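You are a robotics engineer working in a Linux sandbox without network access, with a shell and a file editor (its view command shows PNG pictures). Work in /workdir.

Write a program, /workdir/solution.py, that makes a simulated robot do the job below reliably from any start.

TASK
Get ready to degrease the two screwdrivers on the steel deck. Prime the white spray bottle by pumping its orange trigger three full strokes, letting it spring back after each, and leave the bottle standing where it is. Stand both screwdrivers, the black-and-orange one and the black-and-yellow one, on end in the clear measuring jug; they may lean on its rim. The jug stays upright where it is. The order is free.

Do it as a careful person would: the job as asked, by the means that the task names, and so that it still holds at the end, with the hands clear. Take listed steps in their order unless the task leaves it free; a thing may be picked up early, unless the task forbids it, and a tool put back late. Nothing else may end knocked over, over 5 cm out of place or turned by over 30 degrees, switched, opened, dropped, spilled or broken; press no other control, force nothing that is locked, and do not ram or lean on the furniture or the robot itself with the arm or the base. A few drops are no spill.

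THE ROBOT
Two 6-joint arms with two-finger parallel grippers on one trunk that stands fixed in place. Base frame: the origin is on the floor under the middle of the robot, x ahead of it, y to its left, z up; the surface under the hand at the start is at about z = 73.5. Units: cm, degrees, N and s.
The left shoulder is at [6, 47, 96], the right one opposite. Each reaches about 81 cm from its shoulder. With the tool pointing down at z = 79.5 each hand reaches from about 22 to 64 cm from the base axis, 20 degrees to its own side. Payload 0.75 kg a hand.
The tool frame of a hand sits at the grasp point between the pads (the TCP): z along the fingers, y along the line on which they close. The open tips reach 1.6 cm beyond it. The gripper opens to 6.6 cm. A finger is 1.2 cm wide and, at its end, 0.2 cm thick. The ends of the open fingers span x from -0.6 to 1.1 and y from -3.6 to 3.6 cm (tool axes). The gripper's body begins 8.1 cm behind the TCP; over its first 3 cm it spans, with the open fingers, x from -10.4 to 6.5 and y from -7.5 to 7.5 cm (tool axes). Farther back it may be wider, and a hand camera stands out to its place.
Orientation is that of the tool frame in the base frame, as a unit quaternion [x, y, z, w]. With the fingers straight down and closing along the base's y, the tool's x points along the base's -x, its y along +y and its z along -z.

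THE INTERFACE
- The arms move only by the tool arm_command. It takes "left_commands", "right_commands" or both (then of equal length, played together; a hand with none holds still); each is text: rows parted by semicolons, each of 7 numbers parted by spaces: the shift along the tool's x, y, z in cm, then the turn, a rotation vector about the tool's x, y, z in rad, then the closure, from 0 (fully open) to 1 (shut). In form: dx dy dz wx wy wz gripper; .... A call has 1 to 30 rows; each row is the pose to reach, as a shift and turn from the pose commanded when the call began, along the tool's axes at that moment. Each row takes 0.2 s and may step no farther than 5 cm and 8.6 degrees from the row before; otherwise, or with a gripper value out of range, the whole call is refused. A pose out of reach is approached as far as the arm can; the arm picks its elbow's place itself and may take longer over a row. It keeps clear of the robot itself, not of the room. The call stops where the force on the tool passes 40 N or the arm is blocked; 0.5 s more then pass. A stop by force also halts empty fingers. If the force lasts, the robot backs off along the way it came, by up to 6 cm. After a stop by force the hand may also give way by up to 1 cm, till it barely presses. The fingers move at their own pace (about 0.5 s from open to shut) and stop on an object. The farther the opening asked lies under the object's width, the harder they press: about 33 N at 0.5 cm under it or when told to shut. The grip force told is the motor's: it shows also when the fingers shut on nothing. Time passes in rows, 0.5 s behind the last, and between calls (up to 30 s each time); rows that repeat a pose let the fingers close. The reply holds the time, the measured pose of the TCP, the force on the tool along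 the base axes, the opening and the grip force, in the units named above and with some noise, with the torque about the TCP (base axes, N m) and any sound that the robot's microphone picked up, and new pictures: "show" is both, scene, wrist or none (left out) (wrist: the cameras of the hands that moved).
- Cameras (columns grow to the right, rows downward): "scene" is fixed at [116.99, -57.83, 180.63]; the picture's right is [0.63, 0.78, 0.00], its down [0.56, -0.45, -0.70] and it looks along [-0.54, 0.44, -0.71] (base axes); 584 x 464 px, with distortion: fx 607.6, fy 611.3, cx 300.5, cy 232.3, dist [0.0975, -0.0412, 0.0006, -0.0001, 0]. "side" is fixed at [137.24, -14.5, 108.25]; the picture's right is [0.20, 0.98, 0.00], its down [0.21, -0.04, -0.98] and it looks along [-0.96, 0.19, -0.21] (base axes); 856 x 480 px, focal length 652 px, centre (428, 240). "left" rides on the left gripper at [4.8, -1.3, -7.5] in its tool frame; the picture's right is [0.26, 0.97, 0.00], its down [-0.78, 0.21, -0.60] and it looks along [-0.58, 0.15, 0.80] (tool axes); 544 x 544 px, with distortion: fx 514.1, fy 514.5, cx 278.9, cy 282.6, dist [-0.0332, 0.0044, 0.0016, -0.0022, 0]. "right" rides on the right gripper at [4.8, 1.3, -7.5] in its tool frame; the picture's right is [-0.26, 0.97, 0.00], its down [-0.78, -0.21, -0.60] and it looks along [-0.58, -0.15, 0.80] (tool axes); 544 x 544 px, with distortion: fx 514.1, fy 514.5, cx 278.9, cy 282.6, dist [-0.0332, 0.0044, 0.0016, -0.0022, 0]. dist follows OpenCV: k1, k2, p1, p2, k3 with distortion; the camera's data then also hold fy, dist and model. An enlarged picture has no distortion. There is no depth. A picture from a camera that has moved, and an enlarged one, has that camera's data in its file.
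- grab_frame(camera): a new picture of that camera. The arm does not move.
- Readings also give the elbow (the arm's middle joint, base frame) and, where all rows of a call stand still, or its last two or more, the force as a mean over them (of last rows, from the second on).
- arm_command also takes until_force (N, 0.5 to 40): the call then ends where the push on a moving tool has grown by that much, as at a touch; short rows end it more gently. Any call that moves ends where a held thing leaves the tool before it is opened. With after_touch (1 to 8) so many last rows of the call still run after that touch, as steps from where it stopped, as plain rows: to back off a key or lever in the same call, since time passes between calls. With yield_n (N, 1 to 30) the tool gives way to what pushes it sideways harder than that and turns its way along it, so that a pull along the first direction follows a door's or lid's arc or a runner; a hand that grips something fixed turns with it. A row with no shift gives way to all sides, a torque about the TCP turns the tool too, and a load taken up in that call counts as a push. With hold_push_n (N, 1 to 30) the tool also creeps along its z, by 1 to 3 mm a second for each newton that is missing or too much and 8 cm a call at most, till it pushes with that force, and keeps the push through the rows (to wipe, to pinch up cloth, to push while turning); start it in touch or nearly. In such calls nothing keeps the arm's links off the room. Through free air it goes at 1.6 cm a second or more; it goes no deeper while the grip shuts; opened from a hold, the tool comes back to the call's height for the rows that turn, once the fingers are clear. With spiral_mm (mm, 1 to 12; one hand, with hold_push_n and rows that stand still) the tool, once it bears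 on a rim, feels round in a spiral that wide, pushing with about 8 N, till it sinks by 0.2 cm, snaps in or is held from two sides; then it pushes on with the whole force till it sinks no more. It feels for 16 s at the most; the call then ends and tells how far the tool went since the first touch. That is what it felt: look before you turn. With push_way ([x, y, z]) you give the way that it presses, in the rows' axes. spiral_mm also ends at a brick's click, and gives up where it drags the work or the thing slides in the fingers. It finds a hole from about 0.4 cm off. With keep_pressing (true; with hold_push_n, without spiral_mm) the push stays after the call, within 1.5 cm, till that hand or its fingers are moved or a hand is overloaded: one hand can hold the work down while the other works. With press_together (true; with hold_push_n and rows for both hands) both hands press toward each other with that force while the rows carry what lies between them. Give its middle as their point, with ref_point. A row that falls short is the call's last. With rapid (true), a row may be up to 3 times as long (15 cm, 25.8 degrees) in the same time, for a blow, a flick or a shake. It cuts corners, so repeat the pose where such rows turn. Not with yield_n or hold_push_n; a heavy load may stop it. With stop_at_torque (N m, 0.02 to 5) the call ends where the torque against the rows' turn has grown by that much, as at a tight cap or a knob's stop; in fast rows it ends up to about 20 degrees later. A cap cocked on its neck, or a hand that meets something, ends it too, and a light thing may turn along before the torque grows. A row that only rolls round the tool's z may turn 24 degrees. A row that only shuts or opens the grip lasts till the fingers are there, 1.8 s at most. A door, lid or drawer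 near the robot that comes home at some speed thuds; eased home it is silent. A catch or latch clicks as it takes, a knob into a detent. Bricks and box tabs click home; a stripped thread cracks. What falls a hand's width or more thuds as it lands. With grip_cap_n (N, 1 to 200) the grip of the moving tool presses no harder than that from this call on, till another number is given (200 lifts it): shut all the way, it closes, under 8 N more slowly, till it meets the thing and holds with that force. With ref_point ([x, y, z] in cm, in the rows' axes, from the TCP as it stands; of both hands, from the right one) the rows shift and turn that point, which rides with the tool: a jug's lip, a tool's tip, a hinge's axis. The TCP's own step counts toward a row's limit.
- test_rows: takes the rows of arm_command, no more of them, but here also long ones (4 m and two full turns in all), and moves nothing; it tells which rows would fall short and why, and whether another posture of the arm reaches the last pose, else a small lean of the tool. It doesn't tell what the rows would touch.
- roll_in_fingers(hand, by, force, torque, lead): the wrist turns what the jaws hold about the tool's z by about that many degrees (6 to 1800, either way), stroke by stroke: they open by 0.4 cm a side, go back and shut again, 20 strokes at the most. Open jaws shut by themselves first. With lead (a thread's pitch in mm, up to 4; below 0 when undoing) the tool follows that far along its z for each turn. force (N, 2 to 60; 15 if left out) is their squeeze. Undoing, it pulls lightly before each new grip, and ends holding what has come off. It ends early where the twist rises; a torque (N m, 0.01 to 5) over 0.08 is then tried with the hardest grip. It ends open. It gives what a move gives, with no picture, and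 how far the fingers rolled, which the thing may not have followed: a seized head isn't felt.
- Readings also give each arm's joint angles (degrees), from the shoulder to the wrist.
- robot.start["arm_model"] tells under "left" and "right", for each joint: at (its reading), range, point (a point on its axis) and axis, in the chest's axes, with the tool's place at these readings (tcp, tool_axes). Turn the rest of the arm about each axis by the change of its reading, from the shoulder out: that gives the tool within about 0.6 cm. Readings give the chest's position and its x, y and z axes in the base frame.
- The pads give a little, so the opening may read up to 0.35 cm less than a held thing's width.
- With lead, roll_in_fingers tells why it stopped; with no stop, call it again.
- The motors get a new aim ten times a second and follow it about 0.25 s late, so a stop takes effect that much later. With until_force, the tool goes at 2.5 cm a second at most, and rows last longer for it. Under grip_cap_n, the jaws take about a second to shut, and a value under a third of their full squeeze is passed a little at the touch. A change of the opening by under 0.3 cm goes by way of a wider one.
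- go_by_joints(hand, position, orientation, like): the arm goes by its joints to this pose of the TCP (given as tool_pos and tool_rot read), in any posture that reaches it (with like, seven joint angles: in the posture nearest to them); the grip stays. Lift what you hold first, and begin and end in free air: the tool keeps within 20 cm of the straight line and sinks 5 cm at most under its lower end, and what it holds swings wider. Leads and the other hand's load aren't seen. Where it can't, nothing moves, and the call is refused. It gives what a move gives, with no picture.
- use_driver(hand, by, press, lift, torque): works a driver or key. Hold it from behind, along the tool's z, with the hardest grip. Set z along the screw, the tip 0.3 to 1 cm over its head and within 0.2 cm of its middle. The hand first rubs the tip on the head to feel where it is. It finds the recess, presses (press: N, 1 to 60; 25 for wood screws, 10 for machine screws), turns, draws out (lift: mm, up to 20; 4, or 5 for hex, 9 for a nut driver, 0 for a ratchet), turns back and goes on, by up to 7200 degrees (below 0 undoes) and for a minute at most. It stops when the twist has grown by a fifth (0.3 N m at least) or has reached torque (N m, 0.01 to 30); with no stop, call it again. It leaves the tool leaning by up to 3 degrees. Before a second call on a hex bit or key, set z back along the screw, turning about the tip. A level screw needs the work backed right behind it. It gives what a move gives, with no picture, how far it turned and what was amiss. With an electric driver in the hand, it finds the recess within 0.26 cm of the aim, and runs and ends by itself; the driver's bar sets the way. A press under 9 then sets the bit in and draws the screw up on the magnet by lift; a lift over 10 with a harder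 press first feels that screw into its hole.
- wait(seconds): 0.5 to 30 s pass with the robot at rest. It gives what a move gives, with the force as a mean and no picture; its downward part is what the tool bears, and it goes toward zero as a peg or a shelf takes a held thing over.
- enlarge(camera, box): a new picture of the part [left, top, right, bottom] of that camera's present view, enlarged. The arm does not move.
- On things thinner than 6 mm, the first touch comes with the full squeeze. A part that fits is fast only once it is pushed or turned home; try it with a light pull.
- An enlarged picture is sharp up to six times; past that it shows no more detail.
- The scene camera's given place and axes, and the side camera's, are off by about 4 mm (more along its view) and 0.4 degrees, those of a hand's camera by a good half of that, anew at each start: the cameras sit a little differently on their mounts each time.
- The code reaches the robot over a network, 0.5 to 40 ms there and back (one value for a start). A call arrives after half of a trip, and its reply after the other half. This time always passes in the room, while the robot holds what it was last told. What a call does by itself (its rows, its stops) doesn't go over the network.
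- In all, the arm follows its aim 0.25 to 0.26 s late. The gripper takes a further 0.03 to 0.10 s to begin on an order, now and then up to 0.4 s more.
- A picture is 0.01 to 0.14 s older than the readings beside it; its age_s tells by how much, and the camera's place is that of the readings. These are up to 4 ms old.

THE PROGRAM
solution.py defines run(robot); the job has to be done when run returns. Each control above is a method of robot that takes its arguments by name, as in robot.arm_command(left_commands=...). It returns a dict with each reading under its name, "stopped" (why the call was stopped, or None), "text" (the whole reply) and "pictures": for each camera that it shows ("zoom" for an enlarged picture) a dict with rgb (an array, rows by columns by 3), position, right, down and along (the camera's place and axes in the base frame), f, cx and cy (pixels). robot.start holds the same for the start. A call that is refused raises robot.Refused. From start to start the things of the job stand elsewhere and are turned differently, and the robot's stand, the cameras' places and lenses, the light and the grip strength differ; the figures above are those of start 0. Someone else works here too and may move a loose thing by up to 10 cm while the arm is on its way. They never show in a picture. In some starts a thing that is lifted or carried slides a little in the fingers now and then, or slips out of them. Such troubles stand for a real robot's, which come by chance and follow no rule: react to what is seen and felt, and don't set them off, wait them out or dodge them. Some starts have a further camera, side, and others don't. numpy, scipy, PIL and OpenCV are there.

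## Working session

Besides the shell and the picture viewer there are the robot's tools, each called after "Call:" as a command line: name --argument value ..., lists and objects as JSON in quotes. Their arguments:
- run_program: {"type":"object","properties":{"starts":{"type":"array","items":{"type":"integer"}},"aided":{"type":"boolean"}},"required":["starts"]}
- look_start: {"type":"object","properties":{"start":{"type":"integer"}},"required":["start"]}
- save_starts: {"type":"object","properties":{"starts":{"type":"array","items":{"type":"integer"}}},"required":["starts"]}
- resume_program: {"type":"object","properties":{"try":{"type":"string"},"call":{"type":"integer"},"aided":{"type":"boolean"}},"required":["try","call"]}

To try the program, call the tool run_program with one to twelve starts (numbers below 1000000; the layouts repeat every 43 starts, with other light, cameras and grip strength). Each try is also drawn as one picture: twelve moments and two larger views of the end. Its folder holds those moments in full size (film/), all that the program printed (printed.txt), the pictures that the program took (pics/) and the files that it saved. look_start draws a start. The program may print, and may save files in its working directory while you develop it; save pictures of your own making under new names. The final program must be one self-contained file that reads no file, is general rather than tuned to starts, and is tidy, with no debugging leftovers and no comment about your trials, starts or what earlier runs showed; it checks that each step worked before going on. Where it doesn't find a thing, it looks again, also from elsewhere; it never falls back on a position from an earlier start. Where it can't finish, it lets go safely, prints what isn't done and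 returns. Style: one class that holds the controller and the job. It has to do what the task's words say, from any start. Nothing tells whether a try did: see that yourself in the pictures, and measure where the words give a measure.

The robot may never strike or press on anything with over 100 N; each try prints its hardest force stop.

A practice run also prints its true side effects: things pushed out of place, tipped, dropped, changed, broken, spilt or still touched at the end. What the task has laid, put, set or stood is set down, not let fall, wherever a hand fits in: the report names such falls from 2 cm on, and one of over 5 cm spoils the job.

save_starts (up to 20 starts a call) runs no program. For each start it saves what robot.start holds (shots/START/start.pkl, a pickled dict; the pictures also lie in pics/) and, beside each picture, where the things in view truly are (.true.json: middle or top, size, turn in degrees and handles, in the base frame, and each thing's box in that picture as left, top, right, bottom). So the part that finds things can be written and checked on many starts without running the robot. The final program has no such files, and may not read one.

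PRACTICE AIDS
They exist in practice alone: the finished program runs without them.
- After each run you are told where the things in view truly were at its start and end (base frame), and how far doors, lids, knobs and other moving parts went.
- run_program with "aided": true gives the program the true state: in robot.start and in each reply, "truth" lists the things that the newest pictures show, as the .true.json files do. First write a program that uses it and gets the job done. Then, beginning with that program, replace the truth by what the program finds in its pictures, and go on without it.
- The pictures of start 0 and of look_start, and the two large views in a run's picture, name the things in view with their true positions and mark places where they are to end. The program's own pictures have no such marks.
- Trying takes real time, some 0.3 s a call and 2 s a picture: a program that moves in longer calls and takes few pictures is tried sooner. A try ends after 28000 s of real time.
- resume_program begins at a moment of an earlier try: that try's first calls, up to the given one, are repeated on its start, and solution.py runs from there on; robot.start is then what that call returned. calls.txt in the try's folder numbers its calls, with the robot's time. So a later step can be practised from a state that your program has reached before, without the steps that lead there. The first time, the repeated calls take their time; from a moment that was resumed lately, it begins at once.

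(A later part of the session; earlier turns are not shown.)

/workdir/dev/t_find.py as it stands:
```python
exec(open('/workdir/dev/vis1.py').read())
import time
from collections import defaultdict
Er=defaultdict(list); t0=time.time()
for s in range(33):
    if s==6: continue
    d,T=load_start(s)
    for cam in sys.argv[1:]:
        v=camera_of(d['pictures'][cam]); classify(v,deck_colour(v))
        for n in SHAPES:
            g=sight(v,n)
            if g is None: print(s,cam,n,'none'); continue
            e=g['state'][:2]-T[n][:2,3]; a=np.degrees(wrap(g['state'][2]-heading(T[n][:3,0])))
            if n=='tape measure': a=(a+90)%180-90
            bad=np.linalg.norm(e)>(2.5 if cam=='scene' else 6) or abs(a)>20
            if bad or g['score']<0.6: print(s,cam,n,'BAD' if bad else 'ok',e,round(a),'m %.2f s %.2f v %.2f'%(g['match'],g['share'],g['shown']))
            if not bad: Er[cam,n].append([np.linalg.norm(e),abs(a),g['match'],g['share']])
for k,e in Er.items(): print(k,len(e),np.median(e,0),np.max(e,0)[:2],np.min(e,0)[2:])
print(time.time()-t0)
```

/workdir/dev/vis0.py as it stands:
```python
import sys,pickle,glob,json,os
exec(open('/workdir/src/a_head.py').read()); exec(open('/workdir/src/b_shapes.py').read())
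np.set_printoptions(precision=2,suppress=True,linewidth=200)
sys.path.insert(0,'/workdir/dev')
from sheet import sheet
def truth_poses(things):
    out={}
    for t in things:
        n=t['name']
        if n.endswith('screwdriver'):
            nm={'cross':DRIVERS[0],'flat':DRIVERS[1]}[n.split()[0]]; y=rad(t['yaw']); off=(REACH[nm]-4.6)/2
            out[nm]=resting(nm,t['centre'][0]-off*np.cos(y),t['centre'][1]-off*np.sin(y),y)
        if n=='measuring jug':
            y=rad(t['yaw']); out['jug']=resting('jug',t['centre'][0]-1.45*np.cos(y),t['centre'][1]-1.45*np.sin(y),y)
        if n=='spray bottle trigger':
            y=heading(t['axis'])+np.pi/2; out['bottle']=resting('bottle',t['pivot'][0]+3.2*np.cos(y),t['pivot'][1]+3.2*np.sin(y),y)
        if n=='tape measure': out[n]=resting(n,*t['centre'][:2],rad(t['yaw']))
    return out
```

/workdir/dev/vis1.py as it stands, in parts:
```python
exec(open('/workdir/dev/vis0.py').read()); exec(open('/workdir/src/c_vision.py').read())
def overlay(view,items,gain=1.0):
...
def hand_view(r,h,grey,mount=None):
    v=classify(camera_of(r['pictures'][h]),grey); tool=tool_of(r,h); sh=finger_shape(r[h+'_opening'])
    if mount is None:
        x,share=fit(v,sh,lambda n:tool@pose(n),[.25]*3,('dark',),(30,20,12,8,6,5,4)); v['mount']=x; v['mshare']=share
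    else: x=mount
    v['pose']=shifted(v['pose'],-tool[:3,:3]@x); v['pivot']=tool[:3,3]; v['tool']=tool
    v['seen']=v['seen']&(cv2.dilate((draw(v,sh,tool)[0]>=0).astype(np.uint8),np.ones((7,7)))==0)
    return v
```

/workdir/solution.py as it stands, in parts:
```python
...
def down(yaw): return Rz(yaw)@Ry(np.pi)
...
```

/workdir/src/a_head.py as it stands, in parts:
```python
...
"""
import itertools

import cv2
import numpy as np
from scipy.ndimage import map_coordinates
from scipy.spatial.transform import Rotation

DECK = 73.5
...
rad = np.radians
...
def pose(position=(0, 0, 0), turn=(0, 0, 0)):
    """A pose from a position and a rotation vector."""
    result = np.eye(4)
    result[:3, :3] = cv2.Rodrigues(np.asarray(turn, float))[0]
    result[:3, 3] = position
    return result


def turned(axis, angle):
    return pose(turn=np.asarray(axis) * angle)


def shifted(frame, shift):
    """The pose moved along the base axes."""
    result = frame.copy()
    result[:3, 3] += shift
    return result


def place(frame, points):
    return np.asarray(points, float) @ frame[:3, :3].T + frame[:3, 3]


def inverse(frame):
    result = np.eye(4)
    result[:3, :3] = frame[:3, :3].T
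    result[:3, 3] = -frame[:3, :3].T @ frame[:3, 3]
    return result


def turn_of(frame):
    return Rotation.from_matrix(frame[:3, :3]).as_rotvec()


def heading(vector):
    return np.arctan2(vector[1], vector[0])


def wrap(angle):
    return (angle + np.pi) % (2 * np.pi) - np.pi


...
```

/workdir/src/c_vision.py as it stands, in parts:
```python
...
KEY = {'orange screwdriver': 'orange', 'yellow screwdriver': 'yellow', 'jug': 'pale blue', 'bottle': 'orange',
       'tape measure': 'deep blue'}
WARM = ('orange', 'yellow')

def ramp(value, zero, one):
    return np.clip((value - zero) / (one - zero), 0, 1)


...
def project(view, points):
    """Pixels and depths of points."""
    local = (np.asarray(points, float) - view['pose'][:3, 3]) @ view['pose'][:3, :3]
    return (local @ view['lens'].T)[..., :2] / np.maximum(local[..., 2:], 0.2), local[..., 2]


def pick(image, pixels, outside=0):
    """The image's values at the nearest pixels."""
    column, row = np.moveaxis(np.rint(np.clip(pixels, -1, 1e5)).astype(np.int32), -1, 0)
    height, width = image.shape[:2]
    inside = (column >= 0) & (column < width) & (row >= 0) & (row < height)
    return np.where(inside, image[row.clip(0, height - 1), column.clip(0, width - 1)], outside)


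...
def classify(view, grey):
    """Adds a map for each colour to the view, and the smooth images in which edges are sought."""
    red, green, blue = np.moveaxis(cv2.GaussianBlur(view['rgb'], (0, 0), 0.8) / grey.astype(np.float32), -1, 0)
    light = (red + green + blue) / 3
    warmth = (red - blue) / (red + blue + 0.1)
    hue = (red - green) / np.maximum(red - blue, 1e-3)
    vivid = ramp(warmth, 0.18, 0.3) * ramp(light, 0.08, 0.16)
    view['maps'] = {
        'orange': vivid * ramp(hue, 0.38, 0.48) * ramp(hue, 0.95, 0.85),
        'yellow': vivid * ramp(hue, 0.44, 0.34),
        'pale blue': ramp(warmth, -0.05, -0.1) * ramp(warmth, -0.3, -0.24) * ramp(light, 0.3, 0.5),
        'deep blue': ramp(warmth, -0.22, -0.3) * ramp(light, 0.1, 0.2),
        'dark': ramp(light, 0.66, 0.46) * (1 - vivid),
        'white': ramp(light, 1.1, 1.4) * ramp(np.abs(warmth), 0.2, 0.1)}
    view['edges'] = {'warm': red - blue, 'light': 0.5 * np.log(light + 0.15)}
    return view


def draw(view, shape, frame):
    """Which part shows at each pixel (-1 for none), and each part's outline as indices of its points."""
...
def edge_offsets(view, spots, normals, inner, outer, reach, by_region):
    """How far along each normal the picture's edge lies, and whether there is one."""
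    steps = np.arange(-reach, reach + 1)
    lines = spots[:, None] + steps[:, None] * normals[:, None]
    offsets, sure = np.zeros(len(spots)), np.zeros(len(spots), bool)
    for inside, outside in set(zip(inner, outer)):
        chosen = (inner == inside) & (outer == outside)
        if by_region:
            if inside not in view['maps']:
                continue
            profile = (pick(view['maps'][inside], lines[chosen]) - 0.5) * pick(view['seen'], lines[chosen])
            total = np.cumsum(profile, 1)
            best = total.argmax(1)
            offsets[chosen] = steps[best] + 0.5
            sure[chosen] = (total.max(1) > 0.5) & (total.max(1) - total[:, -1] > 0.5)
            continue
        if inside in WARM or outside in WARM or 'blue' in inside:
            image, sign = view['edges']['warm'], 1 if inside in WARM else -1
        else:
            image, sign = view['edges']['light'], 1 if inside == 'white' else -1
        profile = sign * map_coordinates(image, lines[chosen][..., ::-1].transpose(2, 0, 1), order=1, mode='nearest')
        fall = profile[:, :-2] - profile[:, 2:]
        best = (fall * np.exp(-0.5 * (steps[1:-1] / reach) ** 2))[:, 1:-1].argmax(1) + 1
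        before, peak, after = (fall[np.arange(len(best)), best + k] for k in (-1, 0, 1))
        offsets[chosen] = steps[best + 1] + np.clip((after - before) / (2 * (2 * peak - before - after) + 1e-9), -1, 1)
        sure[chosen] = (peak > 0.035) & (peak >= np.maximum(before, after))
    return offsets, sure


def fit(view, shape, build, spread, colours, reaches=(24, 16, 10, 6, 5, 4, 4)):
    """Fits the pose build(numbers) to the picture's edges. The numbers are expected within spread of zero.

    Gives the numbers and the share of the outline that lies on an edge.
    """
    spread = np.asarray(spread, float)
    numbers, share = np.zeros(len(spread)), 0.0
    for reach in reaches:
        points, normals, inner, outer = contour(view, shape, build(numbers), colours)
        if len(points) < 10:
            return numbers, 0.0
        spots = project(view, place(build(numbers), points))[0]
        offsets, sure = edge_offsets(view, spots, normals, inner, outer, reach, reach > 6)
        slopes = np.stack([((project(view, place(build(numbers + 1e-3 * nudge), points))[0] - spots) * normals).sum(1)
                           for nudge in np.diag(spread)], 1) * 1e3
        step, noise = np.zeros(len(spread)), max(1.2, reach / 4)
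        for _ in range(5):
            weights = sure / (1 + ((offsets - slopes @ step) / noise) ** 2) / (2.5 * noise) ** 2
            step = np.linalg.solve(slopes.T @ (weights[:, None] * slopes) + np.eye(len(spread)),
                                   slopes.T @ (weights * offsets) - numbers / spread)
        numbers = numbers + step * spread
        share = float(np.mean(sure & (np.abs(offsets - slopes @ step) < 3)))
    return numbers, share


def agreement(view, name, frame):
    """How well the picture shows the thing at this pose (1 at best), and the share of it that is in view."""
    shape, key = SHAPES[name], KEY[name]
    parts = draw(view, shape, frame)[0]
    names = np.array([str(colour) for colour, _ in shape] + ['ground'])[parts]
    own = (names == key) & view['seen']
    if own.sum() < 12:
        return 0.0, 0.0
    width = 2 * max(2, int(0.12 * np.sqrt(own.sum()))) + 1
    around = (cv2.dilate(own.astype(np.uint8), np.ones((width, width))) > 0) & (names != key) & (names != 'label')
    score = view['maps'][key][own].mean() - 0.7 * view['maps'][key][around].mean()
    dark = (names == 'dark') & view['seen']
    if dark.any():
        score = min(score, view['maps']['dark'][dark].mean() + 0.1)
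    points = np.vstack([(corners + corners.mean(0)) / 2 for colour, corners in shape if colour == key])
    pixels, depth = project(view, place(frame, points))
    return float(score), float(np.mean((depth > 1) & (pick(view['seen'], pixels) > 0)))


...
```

View /workdir/v/s1.png

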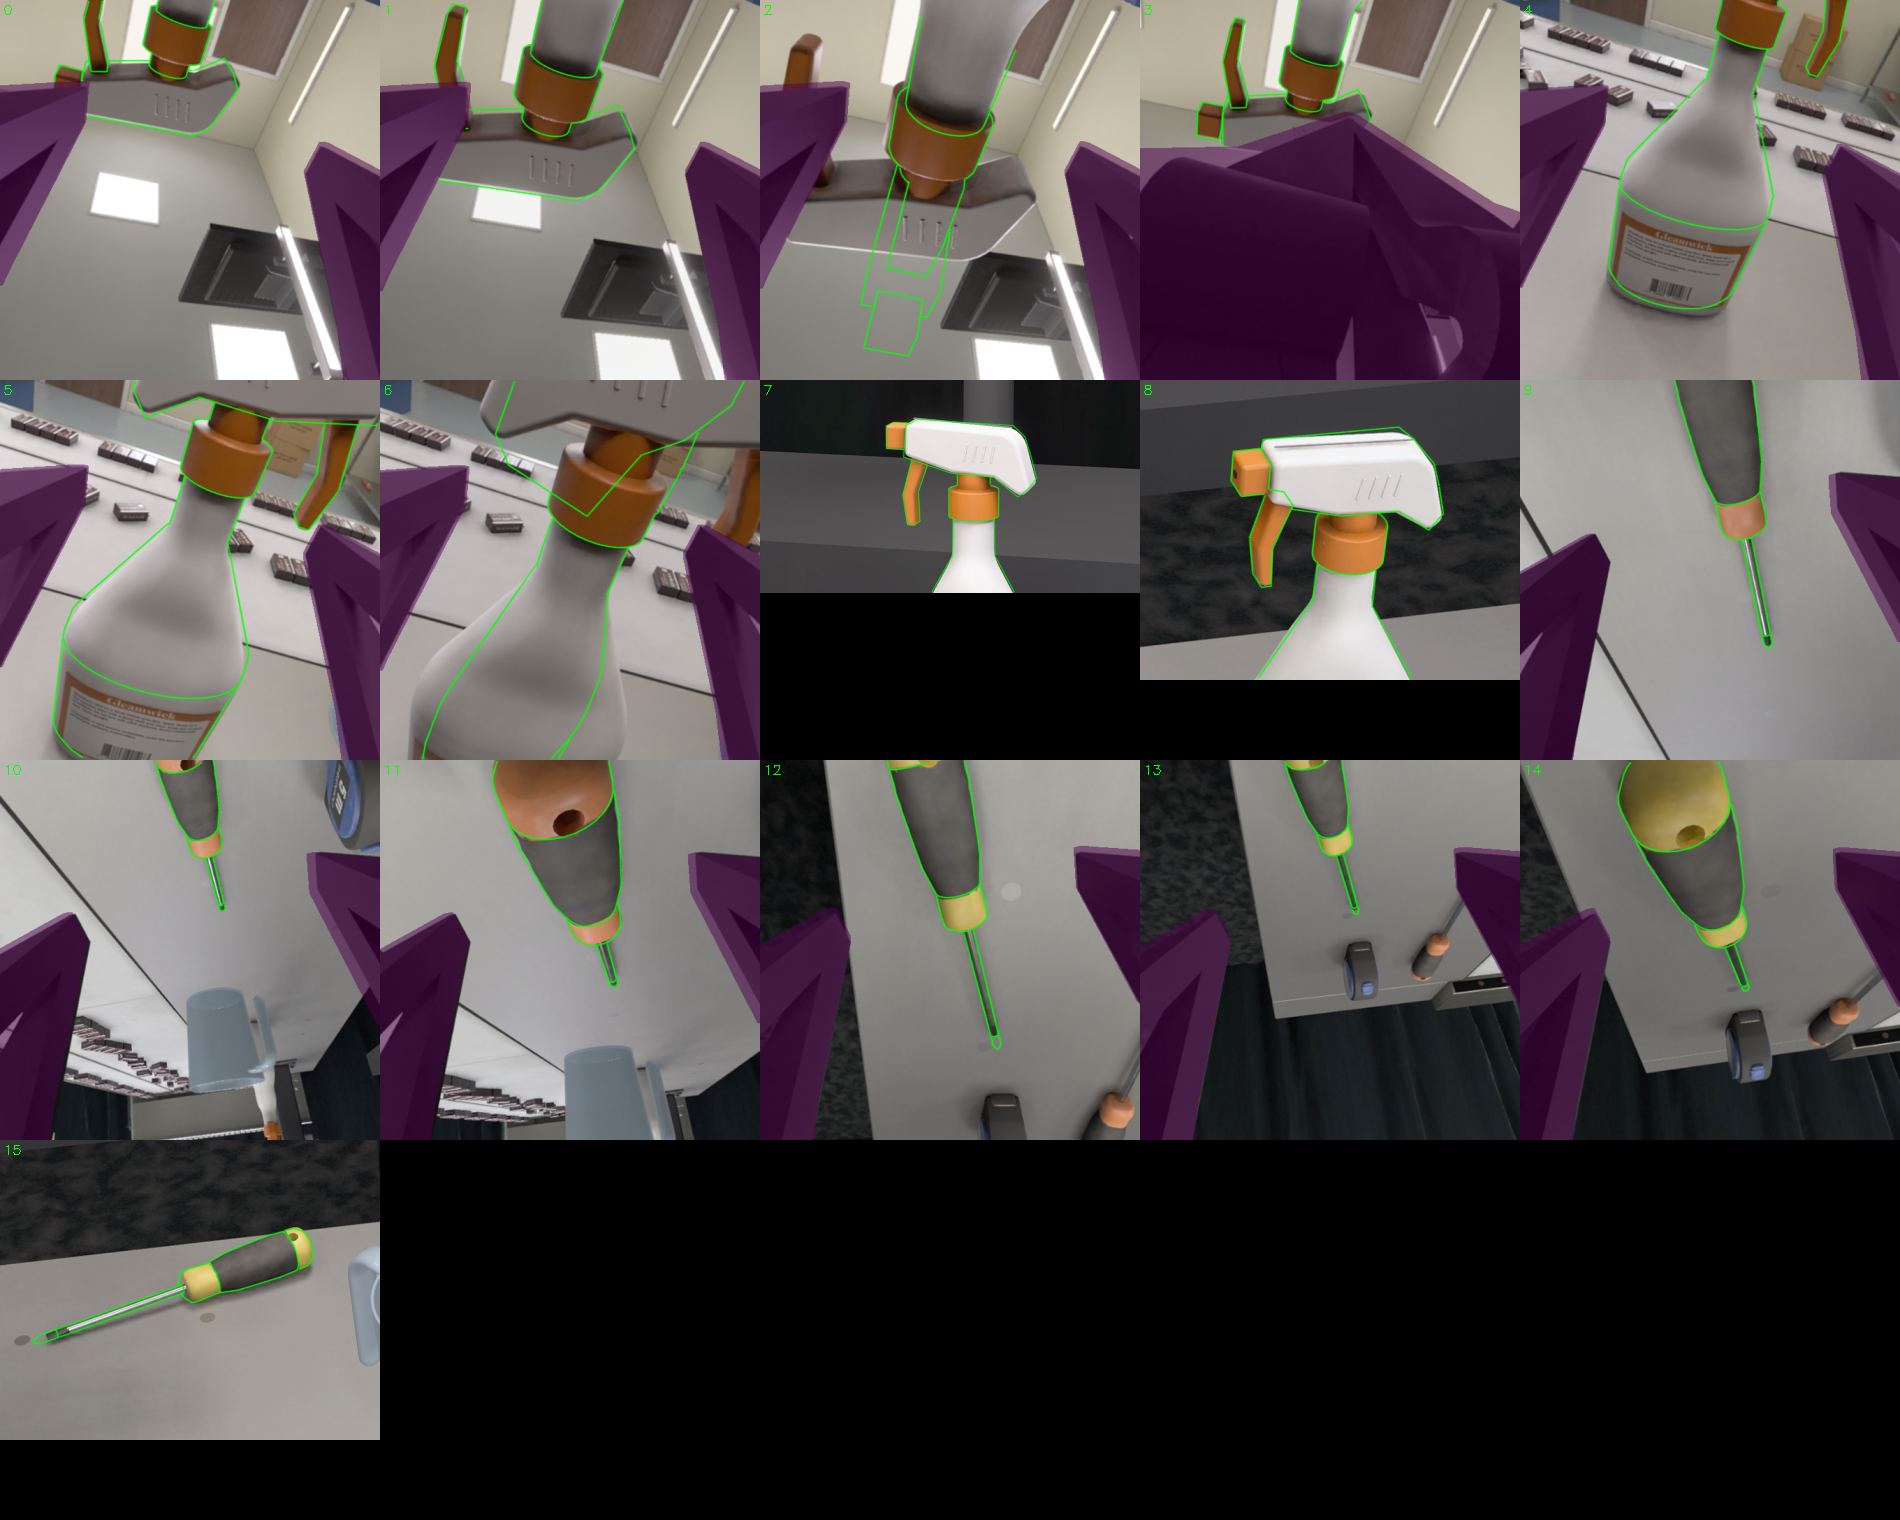

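```bash
cd /workdir; python3 - <<'E'
import re
s=open('src/a_head.py').read()
s=s.replace("import itertools\n\nimport cv2","import itertools\n\nimport cv2").replace("from scipy.spatial.transform import Rotation","from scipy.spatial import ConvexHull, cKDTree\nfrom scipy.spatial.transform import Rotation")
s=s.replace('''def turned(axis, angle):
    return pose(turn=np.asarray(axis) * angle)
''','''def turned(axis, angles):
    """Turns about an axis, one pose for each angle."""
    angles = np.asarray(angles, float)
    result = np.tile(np.eye(4), angles.shape + (1, 1))
    result[..., :3, :3] = Rotation.from_rotvec(np.outer(angles, axis)).as_matrix().reshape(angles.shape + (3, 3))
    return result
''').replace("result[:3, 3] += shift","result[..., :3, 3] += shift").replace('''    return np.asarray(points, float) @ frame[:3, :3].T + frame[:3, 3]
''','''    """Points given in a pose's own axes, in the base frame. With many poses, one set for each."""
    origin = frame[:3, 3] if frame.ndim == 2 else frame[..., None, :3, 3]
    return np.asarray(points, float) @ np.swapaxes(frame[..., :3, :3], -1, -2) + origin
''').replace('''def heading(vector):''','''def between(first, second, shares):
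    """Poses on the straight way from one pose to another."""
    step = inverse(first) @ second
    return np.array([first @ pose(share * step[:3, 3], share * turn_of(step)) for share in shares])


def heading(vector):''')
open('src/a_head.py','w').write(s)
E
cat > src/b_shapes.py <<'E'
# ---------------------------------------------------------------- shapes
# A shape is a list of convex parts, each a colour and its corner points. A colour of None only hides.

def lathe(profile, along=Z, squash=1.0, sides=32):
    """Rings of (station, radius) about an axis."""
    angle = np.arange(sides) * 2 * np.pi / sides
    ring = np.outer(np.cos(angle), np.roll(along, 1)) + squash * np.outer(np.sin(angle), np.roll(along, 2))
    return np.vstack([station * along + radius * ring for station, radius in profile])


def slab(outline, half):
    """An outline in x and z, drawn out to both sides in y."""
    return np.array([(x, y, z) for x, z in outline for y in (-half, half)], float)


def driver_shape(colour, reach):
    """The origin is the middle of the handle and x points to the tip, which lies at reach."""
    return [(colour, lathe([(-4.6, 0.55), (-4.3, 1.22), (-3.8, 1.57), (-2.95, 1.64)], X, 0.96)),
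            ('dark', lathe([(-2.95, 1.64), (-1.5, 1.68), (0.4, 1.62), (1.9, 1.52), (3.4, 1.23)], X, 0.96)),
            (colour, lathe([(3.4, 1.23), (4.9, 1.29), (5.4, 1.25), (5.8, 0.75)], X, 0.96)),
            ('steel', lathe([(5.8, 0.29), (reach - 1.6, 0.29)], X, sides=12)),
            ('dark', lathe([(reach - 1.6, 0.29), (reach - 0.4, 0.29), (reach, 0.1)], X, sides=12))]


def bottle_shape(pull=0.0):
    """The origin is the middle of the foot and x points from the nozzle to the back of the head."""
    swing = pose((-3.2, 0, 24.8), -pull * Y) @ pose((3.2, 0, -24.8))
    return [('label', lathe([(0, 5.1), (0.8, 5.5), (9.7, 5.5)], squash=0.53)),
            ('white', np.vstack([lathe([(9.7, 5.5), (11.5, 5.2)], squash=0.53), lathe([(18.2, 1.45)])])),
            ('white', lathe([(18.2, 1.4), (21.0, 1.35)])),
            ('orange', lathe([(21.0, 1.63), (22.8, 1.63)])),
            ('orange', lathe([(22.8, 1.08), (23.8, 1.08)])),
            ('orange', place(swing, slab([(-4.67, 22.27), (-4.0, 22.27), (-3.9, 20.27), (-4.37, 20.27)], 0.63))),
            ('orange', place(swing, slab([(-4.67, 22.27), (-4.0, 22.27), (-3.2, 24.5), (-4.02, 24.7)], 0.63))),
            ('orange', slab([(-5.75, 25.3), (-4.5, 25.3), (-4.5, 26.8), (-5.75, 26.8)], 0.73)),
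            ('white', slab([(-4.4, 24.9), (-1.1, 24.0), (1.7, 23.9), (3.5, 25.0), (3.1, 26.2), (2.3, 26.9),
                            (-4.2, 27.0)], 1.2)),
            ('white', slab([(1.7, 23.9), (3.3, 22.7), (3.9, 23.5), (3.5, 25.0)], 1.2))]


def finger_shape(opening):
    """The fingers in the tool frame: their tapered ends, then their roots."""
    tip = [(x, y, 1.59) for x in (0.83, -0.16) for y in (0, 0.15)]
    middle = [(x, y, -2.64) for x in (1.63, -1.64) for y in (0.39, 2.16)]
    root = [(x, y, z) for x in (2.7, -2.7) for y in (0.55, 2.7) for z in (-4.8, -6.0)]
    return [(colour, (np.array(points) + opening / 2 * Y) * (1, side, 1))
            for colour, points in (('dark', tip + middle), (None, middle + root)) for side in (1, -1)]


REACH = {'orange screwdriver': 15.8, 'yellow screwdriver': 16.8}
DRIVERS = tuple(REACH)
JUG_HEIGHT, JUG_RIM, JUG_FOOT, JUG_FLOOR = 14.5, 5.95, 4.8, 0.4
JUG_YAWS = rad(np.arange(0, 360, 5))
STROKE = rad(20)
SHAPES = {
    'bottle': bottle_shape(),
    # The origin is the middle of the foot and x points to the handle.
    'jug': [('pale blue', lathe([(0, JUG_FOOT), (JUG_HEIGHT, JUG_RIM)], sides=48)),
            ('pale blue', slab([(-7.2, 14.5), (-5.0, 14.5), (-5.0, 11.0)], 0.5)),
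            ('pale blue', slab([(5.8, 13.6), (9.0, 13.6), (9.9, 12.6), (5.8, 12.6)], 0.95)),
            ('pale blue', slab([(9.0, 12.6), (10.0, 12.6), (10.0, 3.4), (9.0, 3.4)], 0.95))],
    'orange screwdriver': driver_shape('orange', REACH['orange screwdriver']),
    'yellow screwdriver': driver_shape('yellow', REACH['yellow screwdriver']),
    'tape measure': [('dark', slab([(-3.5, 0), (3.5, 0), (3.5, 3.4), (2.4, 5.8), (0, 6.7), (-2.4, 5.8),
                                    (-3.5, 3.4)], 1.6))]}


def resting(name, x, y, yaw):
    """The pose of a thing that rests on the deck. A screwdriver lies with its tip a little down."""
    frame = pose((x, y, DECK), (0, 0, yaw))
    return frame @ pose((0, 0, 1.52), (0, rad(2.5), 0)) if name in DRIVERS else frame


def standing(name, jug, tip, side, short=0.0):
    """The pose of a screwdriver with its tip at an offset from the jug's middle, leaning toward the rim at the
    heading side, short of it by so much. It is the upright pose turned the shortest way."""
    top = (JUG_RIM - 1.85 - short) * np.array([np.cos(side), np.sin(side), 0]) + JUG_HEIGHT * Z
    foot = np.append(tip, JUG_FLOOR)
    swing = np.cross(Z, (top - foot) / np.linalg.norm(top - foot))
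    swing *= np.arcsin(np.linalg.norm(swing)) / max(np.linalg.norm(swing), 1e-9)
    return pose(jug[:3, 3] + foot, swing) @ pose(REACH[name] * Z, np.pi / 2 * Y)


def skin(shape):
    """Points about a centimetre apart all over a shape."""
    cloud = []
    for _, points in shape:
        for corners in points[ConvexHull(points).simplices]:
            count = int(np.linalg.norm(corners - np.roll(corners, 1, 0), axis=1).max() / 0.7) + 1
            cloud.append(np.array([(i, j, count - i - j) for i in range(count + 1)
                                   for j in range(count + 1 - i)]) @ corners / count)
    cloud = np.vstack(cloud)
    return cloud[np.unique(np.rint(cloud / 0.7), axis=0, return_index=True)[1]]


SKINS = {name: skin(shape) for name, shape in SHAPES.items() if name != 'jug'}
SKINS['jug'] = lathe([(z, np.interp(z, (0, JUG_HEIGHT), (JUG_FOOT, JUG_RIM)))
                      for z in np.linspace(0, JUG_HEIGHT, 16)], sides=40)
JUG_TRIM = skin(SHAPES['jug'][1:])


E
python3 - <<'E'
s=open('/workdir/src/c_vision.py').read()
i=s.index('def agreement('); s=s[:i]
s=s.replace("'tape measure': 'deep blue'}","'tape measure': 'dark'}")
s=s.replace('''    view['maps'] = {
''','''    deep_blue = ramp(warmth, -0.22, -0.3) * ramp(light, 0.1, 0.2)
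    view['maps'] = {
''').replace("""        'deep blue': ramp(warmth, -0.22, -0.3) * ramp(light, 0.1, 0.2),
        'dark': ramp(light, 0.66, 0.46) * (1 - vivid),""","""        'deep blue': deep_blue,
        'dark': np.maximum(ramp(light, 0.7, 0.5) * (1 - vivid), deep_blue),""")
s=s.replace("'blue' in inside","inside == 'pale blue'")
s=s.replace('''def fit(view, shape, build, spread, colours, reaches=(24, 16, 10, 6, 5, 4, 4)):''','''def fit(view, shape, build, spread, colours, first):''')
s=s.replace('''    Gives the numbers and the share of the outline that lies on an edge.
''','''    Edges are first sought up to so many pixels away. Gives the numbers and the share of the outline on an edge.
''').replace("    for reach in reaches:\n","    for reach in [int(np.clip(k * first, 7, 45)) for k in (1, 0.7, 0.45, 0.25)] + [6, 5, 4, 4]:\n")
s+='''def agreement(view, shape, frame, key):
    """How well the picture shows the shape's key colour at this pose (1 at best), and the share of it in view."""
    parts = draw(view, shape, frame)[0]
    keyed, dark, label = (np.isin(parts, [k for k, (colour, _) in enumerate(shape) if colour == wanted])
                          for wanted in (key, 'dark', 'label'))
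    own = keyed & view['seen']
    if own.sum() < 12:
        return 0.0, 0.0
    width = 2 * max(2, int(0.12 * np.sqrt(own.sum()))) + 1
    around = (cv2.dilate(own.astype(np.uint8), np.ones((width, width))) > 0) & ~keyed & ~label & view['seen']
    score = view['maps'][key][own].mean() - 0.7 * view['maps'][key][around].sum() / max(around.sum(), 1)
    if (dark & view['seen']).any():
        score = min(score, view['maps']['dark'][dark & view['seen']].mean() + 0.2)
    if key == 'dark':
        score *= ramp(view['maps']['deep blue'][own].mean(), 0.005, 0.03)
    points = np.vstack([(corners + corners.mean(0)) / 2 for colour, corners in shape if colour == key])
    pixels, depth = project(view, place(frame, points))
    return float(score), float(np.mean((depth > 1) & (pick(view['seen'], pixels) > 0)))


def match(view, name, build, spread, search, shape=None):
    """Fits a thing within search (cm) of build(0). A sighting holds its pose, the numbers, a score and the share
    of it that is in view."""
    shape, key = shape or SHAPES[name], KEY[name]
    depth = project(view, place(build(np.zeros(len(spread))), ANCHOR[name]))[1]
    colours = (key, 'dark', 'steel') if name in DRIVERS else (key,)
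    numbers, share = fit(view, shape, build, spread, colours, search * view['lens'][0, 0] / max(depth, 1))
    fill, shown = agreement(view, shape, build(numbers), key)
    return {'pose': build(numbers), 'numbers': numbers, 'score': min((fill + share) / 2, fill + 0.15), 'shown': shown}


def track(view, name, frame, shift, turn, shape=None):
    """Fits a thing that lies within about shift and turn of a pose."""
    anchor = place(frame, ANCHOR[name])
    return match(view, name, lambda numbers: pose(anchor + numbers[:3], numbers[3:]) @ pose(-anchor) @ frame,
                 [shift] * 3 + [turn] * 3, 1.5 * shift, shape)


def probes(name):
    """Points of a thing with the colour that they show from any side, and a weight."""
    key = KEY[name]
    if name in DRIVERS:
        return ([((x, 0, 0), key, 1.0) for x in (-4.0, 3.9, 5.0)] + [((x, 0, 0), 'dark', 0.4) for x in (-2, 0, 2)]
                + [((x, 0, 0), key, -0.5) for x in (-6.5, -1.5, 1.5, 7.5)]
                + [((x, 0, 0), 'dark', 0.1) for x in (8, 10, 12, 14)]
                + [((x, y, 0), key, -0.2) for x in (-4, 4.5) for y in (-3, 3)])
    if name == 'jug':
        return [(point, key, 1.0) for point in lathe([(0.6, 4.2), (7, 4.8), (13.9, 5.4)], sides=12)]
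    if name == 'bottle':
        return ([((x, 0, z), key, 1.0) for x, z in ((-5.2, 26), (-4.1, 20.8), (-4.2, 22.2), (-1, 21.9), (1, 21.9))]
                + [((x, 0, z), key, -0.7) for x, z in ((-1.5, 26), (2.5, 25.5), (0, 18), (0, 15), (-6.5, 21), (4, 20))]
                + [((x, 0, z), 'white', 0.2) for x, z in ((-2, 26.5), (1.5, 26.5), (0, 15), (-2, 12.5), (2, 12.5))])
    return ([((x, y, z), key, 1.0) for x, z in ((-3, 0.6), (3, 0.6), (0, 6), (-2.5, 4.5), (2.5, 4.5)) for y in (-1, 1)]
            + [((x, y, z), key, -0.3) for x, y, z in lathe([(0, 6.5), (7.5, 5)], sides=6)])


def probe_scores(view, probe_list, frames):
    """For each pose, how well the probes match."""
    points, colours, weights = zip(*probe_list)
    pixels, depth = project(view, place(frames, points))
    known = (depth > 1) * pick(view['seen'], pixels)
    return sum(weight * known[:, k] * pick(view['maps'][colour], pixels[:, k])
               for k, (colour, weight) in enumerate(zip(colours, weights))) / sum(w for w in weights if w > 0)


def candidates(view, name, centre, reach, count=3):
    """The best distinct resting states (x, y, yaw) within reach (in x and y) of centre."""
    step = 0.7 if name == 'tape measure' else 0.5
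    grid = np.stack(np.meshgrid(*(np.arange(c - r, c + r + step, step) for c, r in zip(centre, reach))), -1)
    grid = grid.reshape(-1, 2)
    height = place(resting(name, 0, 0, 0), ANCHOR[name])[2]
    pixels, depth = project(view, np.column_stack([grid, np.full(len(grid), height)]))
    seeds = view['maps'][KEY[name]] * view['seen']
    if name == 'tape measure':
        width = int(7 * view['lens'][0, 0] / max(np.median(depth), 25)) + 1
        seeds = seeds * cv2.dilate(view['maps']['deep blue'], np.ones((width, width)))
    grid = grid[(depth > 1) & (pick(seeds, pixels) > 0.4)]
    if not len(grid):
        return []
    grid = grid[::1 + len(grid) // 3000]
    yaws = rad({'jug': [0], 'tape measure': range(0, 180, 15), 'bottle': range(0, 360, 10)}.get(name, range(0, 360, 6)))
    frames = np.repeat([resting(name, 0, 0, yaw) for yaw in yaws], len(grid), 0)
    frames[:, :2, 3] = np.tile(grid, (len(yaws), 1)) - (frames[:, :3, :3] @ ANCHOR[name])[:, :2]
    scores = probe_scores(view, probes(name), frames)
    states = np.column_stack([frames[:, :2, 3], np.repeat(yaws, len(grid))])
    found = []
    while len(found) < count and scores.max() > 0.3:
        best = states[scores.argmax()]
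        alike = (np.linalg.norm(states[:, :2] - best[:2], axis=1) < 3) & (np.abs(wrap(states[:, 2] - best[2])) < 0.8)
        top = states[alike & (scores > scores.max() - 0.02)]
        found.append(np.append(top[:, :2].mean(0), best[2] + wrap(top[:, 2] - best[2]).mean()))
        scores[alike] = 0
    return found


def handle_evidence(view, frame):
    """For each of JUG_YAWS, how much of the jug's handle shows there (or is missing) beside its body."""
    body = cv2.dilate((draw(view, SHAPES['jug'][:1], frame)[0] >= 0).astype(np.uint8), np.ones((3, 3))) > 0
    points = [(7, 0, 13.1), (8.3, 0, 13.1)] + [(9.5, 0, z) for z in np.arange(4.0, 13)]
    pixels, depth = project(view, place(frame @ turned(Z, JUG_YAWS - heading(frame[:3, 0])), points))
    evidence = (view['maps']['pale blue'] - 0.25 * (1 - view['maps']['dark'])) * (view['seen'] & ~body)
    return (pick(evidence, pixels) * (depth > 1)).sum(1)


def sight(view, name, centre=(49, -8), reach=(25, 62)):
    """The best sighting of a resting thing in one view, or None. It also holds the state (x, y, yaw).

    A hand's camera may be higher or lower and tilted about the tool; the sighting's pose takes that in.
    """
    best, pivot = None, view.get('pivot')
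    for state in candidates(view, name, centre, reach, 1 if name == 'jug' else 3):
        def build(numbers, state=state):
            frame = resting(name, *(state + numbers[:3]))
            if pivot is None:
                return frame
            return pose(pivot + numbers[3] * Z, np.append(numbers[4:], 0)) @ pose(-pivot) @ frame

        spread = [2, 2, 1e-6 if name == 'jug' else 0.2] + ([] if pivot is None else [1.0, rad(3), rad(3)])
        found = match(view, name, build, spread, 1.2, SHAPES['jug'][:1] if name == 'jug' else None)
        if best is None or found['score'] > best['score']:
            best = dict(found, state=state + found['numbers'][:3])
    if best and name == 'jug':
        best['handle'] = handle_evidence(view, best['pose'])
    return best


'''
s=s.replace("WARM = (","ANCHOR = {'orange screwdriver': 4.5 * X, 'yellow screwdriver': 4.5 * X, 'jug': 7 * Z, 'bottle': 21.9 * Z,\n          'tape measure': 3.3 * Z}\nWARM = (")
open('/workdir/src/c_vision.py','w').write(s)
s=open('/workdir/dev/t_find.py').read()
s=s.replace("if n=='tape measure': a=(a+90)%180-90","if n=='tape measure': a=(a+90)%180-90\n            if n=='jug':\n                ok=JUG_YAWS[g['handle']>g['handle'].max()-1.0]; a=np.degrees(np.abs(wrap(ok-heading(T[n][:3,0]))).min())\n                if len(ok)>5: print(s,'handle options',len(ok))")
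s=s.replace("'m %.2f s %.2f v %.2f'%(g['match'],g['share'],g['shown'])","'s %.2f v %.2f'%(g['score'],g['shown'])").replace("g['match'],g['share']]","g['score']]")
open('/workdir/dev/t_find.py','w').write(s)
s=open('/workdir/dev/vis1.py').read()
s=s.replace("(30,20,12,8,6,5,4)","30"); open('/workdir/dev/vis1.py','w').write(s)
E
python3 dev/t_find.py scene side
```

```text
0 side bottle BAD [ 3.2  -0.73] -43 s 0.81 v 1.00
0 handle options 41
0 side tape measure BAD [-1.31 -2.43] -71 s 0.45 v 1.00
1 handle options 31
1 side yellow screwdriver BAD [ 0.26 -1.32] -163 s 0.59 v 1.00
2 scene yellow screwdriver BAD [-1.51 -1.59] 173 s 0.29 v 1.00
2 handle options 38
4 side tape measure BAD [3.82 2.89] -81 s 0.51 v 1.00
5 handle options 44
5 side tape measure BAD [-10.22 -13.36] 10 s 0.48 v 1.00
7 scene tape measure BAD [-0.17 -0.91] 26 s 0.72 v 1.00
7 side yellow screwdriver BAD [0.45 0.81] 41 s 0.34 v 1.00
8 scene tape measure BAD [0.26 0.63] 72 s 0.60 v 1.00
8 side orange screwdriver BAD [-1.44 -0.56] 178 s 0.57 v 1.00
8 side yellow screwdriver BAD [ 1.16 -0.59] -164 s 0.51 v 1.00
8 side tape measure ok [-1.43 -0.83] -3 s 0.56 v 1.00
9 scene yellow screwdriver ok [ 0.89 -0.45] 0 s 0.49 v 1.00
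9 side yellow screwdriver ok [-0.62 -0.02] -1 s 0.59 v 1.00
11 side yellow screwdriver ok [-0.41  0.19] 4 s 0.32 v 1.00
12 handle options 35
12 side yellow screwdriver BAD [ 4.77 36.24] -69 s 0.35 v 1.00
12 side tape measure ok [-2.08 -1.3 ] -8 s 0.58 v 1.00
13 handle options 28
13 side yellow screwdriver BAD [15.39 21.87] -70 s 0.32 v 1.00
13 side tape measure ok [-0.91 -0.37] -10 s 0.51 v 1.00
14 handle options 29
14 side yellow screwdriver BAD [ 3.11 -1.23] 135 s 0.35 v 1.00
14 side tape measure BAD [5.91 6.29] -31 s 0.50 v 1.00
15 scene orange screwdriver ok [-0.   -0.24] -3 s 0.52 v 1.00
15 scene yellow screwdriver BAD [-5.2   3.27] -99 s 0.45 v 1.00
15 side yellow screwdriver BAD [ 9.4  24.75] 146 s 0.33 v 1.00
16 scene yellow screwdriver BAD [-0.87 -0.35] -177 s 0.67 v 1.00
16 side yellow screwdriver BAD [16.06 32.93] -125 s 0.35 v 1.00
17 side yellow screwdriver BAD [-2.84  0.38] -170 s 0.44 v 1.00
18 side yellow screwdriver BAD [-9.92  3.23] -175 s 0.36 v 1.00
19 side bottle BAD [0.3  0.23] -34 s 0.82 v 1.00
19 side yellow screwdriver BAD [-4.64 -7.89] 148 s 0.41 v 1.00
19 side tape measure BAD [-1.42 -0.31] -32 s 0.48 v 1.00
20 side tape measure BAD [-1.56 -2.68] -32 s 0.42 v 1.00
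21 scene tape measure BAD [0.32 1.6 ] 87 s 0.65 v 1.00
21 side tape measure ok [-1.07 -0.28] 13 s 0.15 v 1.00
22 scene yellow screwdriver BAD [15.76 30.35] 177 s 0.16 v 1.00
22 side yellow screwdriver BAD [-0.6  -1.86] -177 s 0.49 v 1.00
22 side tape measure BAD [-8.61 -8.68] 32 s 0.25 v 1.00
23 handle options 30
24 scene orange screwdriver BAD [-4.88 -8.33] 171 s 0.38 v 1.00
24 scene tape measure none
24 handle options 39
25 side yellow screwdriver BAD [-4.91  6.04] -141 s 0.42 v 1.00
26 side yellow screwdriver BAD [-1.26 -0.26] -37 s 0.30 v 1.00
26 side tape measure ok [-2.91 -1.77] 10 s 0.55 v 1.00
27 scene tape measure ok [-0.18 -0.08] -1 s 0.15 v 1.00
27 side orange screwdriver ok [-0.04  0.19] -2 s 0.38 v 1.00
27 side tape measure none
28 handle options 39
28 side yellow screwdriver BAD [0.2  1.31] -25 s 0.43 v 1.00
28 side tape measure BAD [-0.92 -0.67] -20 s 0.63 v 1.00
29 scene yellow screwdriver BAD [-5.97 -4.55] -63 s 0.36 v 1.00
29 scene tape measure ok [-0.73 -0.  ] 1 s 0.26 v 1.00
30 scene yellow screwdriver ok [-0.48 -0.18] -4 s 0.55 v 1.00
30 handle options 7
30 side yellow screwdriver BAD [-4.74  6.84] -130 s 0.40 v 1.00
30 side tape measure BAD [-0.71 -0.13] 29 s 0.49 v 1.00
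31 side orange screwdriver BAD [-0.84  0.2 ] 180 s 0.35 v 1.00
31 side tape measure none
('scene', 'bottle') 32 [0.61 1.29 0.84] [1.34 4.06] [0.74]
('scene', 'jug') 32 [0.43 1.   0.81] [1.37 5.  ] [0.73]
('scene', 'orange screwdriver') 31 [0.54 1.51 0.81] [1.46 4.24] [0.52]
('scene', 'yellow screwdriver') 27 [0.56 2.34 0.81] [1.49 5.5 ] [0.49]
('scene', 'tape measure') 28 [0.56 2.09 0.89] [1.48 5.12] [0.15]
('side', 'jug') 32 [0.73 1.   0.88] [1.81 4.  ] [0.74]
('side', 'orange screwdriver') 30 [0.66 1.21 0.83] [2.5  7.29] [0.38]
('side', 'yellow screwdriver') 16 [0.65 1.11 0.76] [1.17 6.99] [0.32]
('side', 'bottle') 30 [0.69 2.78 0.87] [ 2.21 11.3 ] [0.76]
('side', 'tape measure') 21 [1.14 6.04 0.64] [ 3.41 19.37] [0.15]
31.942283153533936
```

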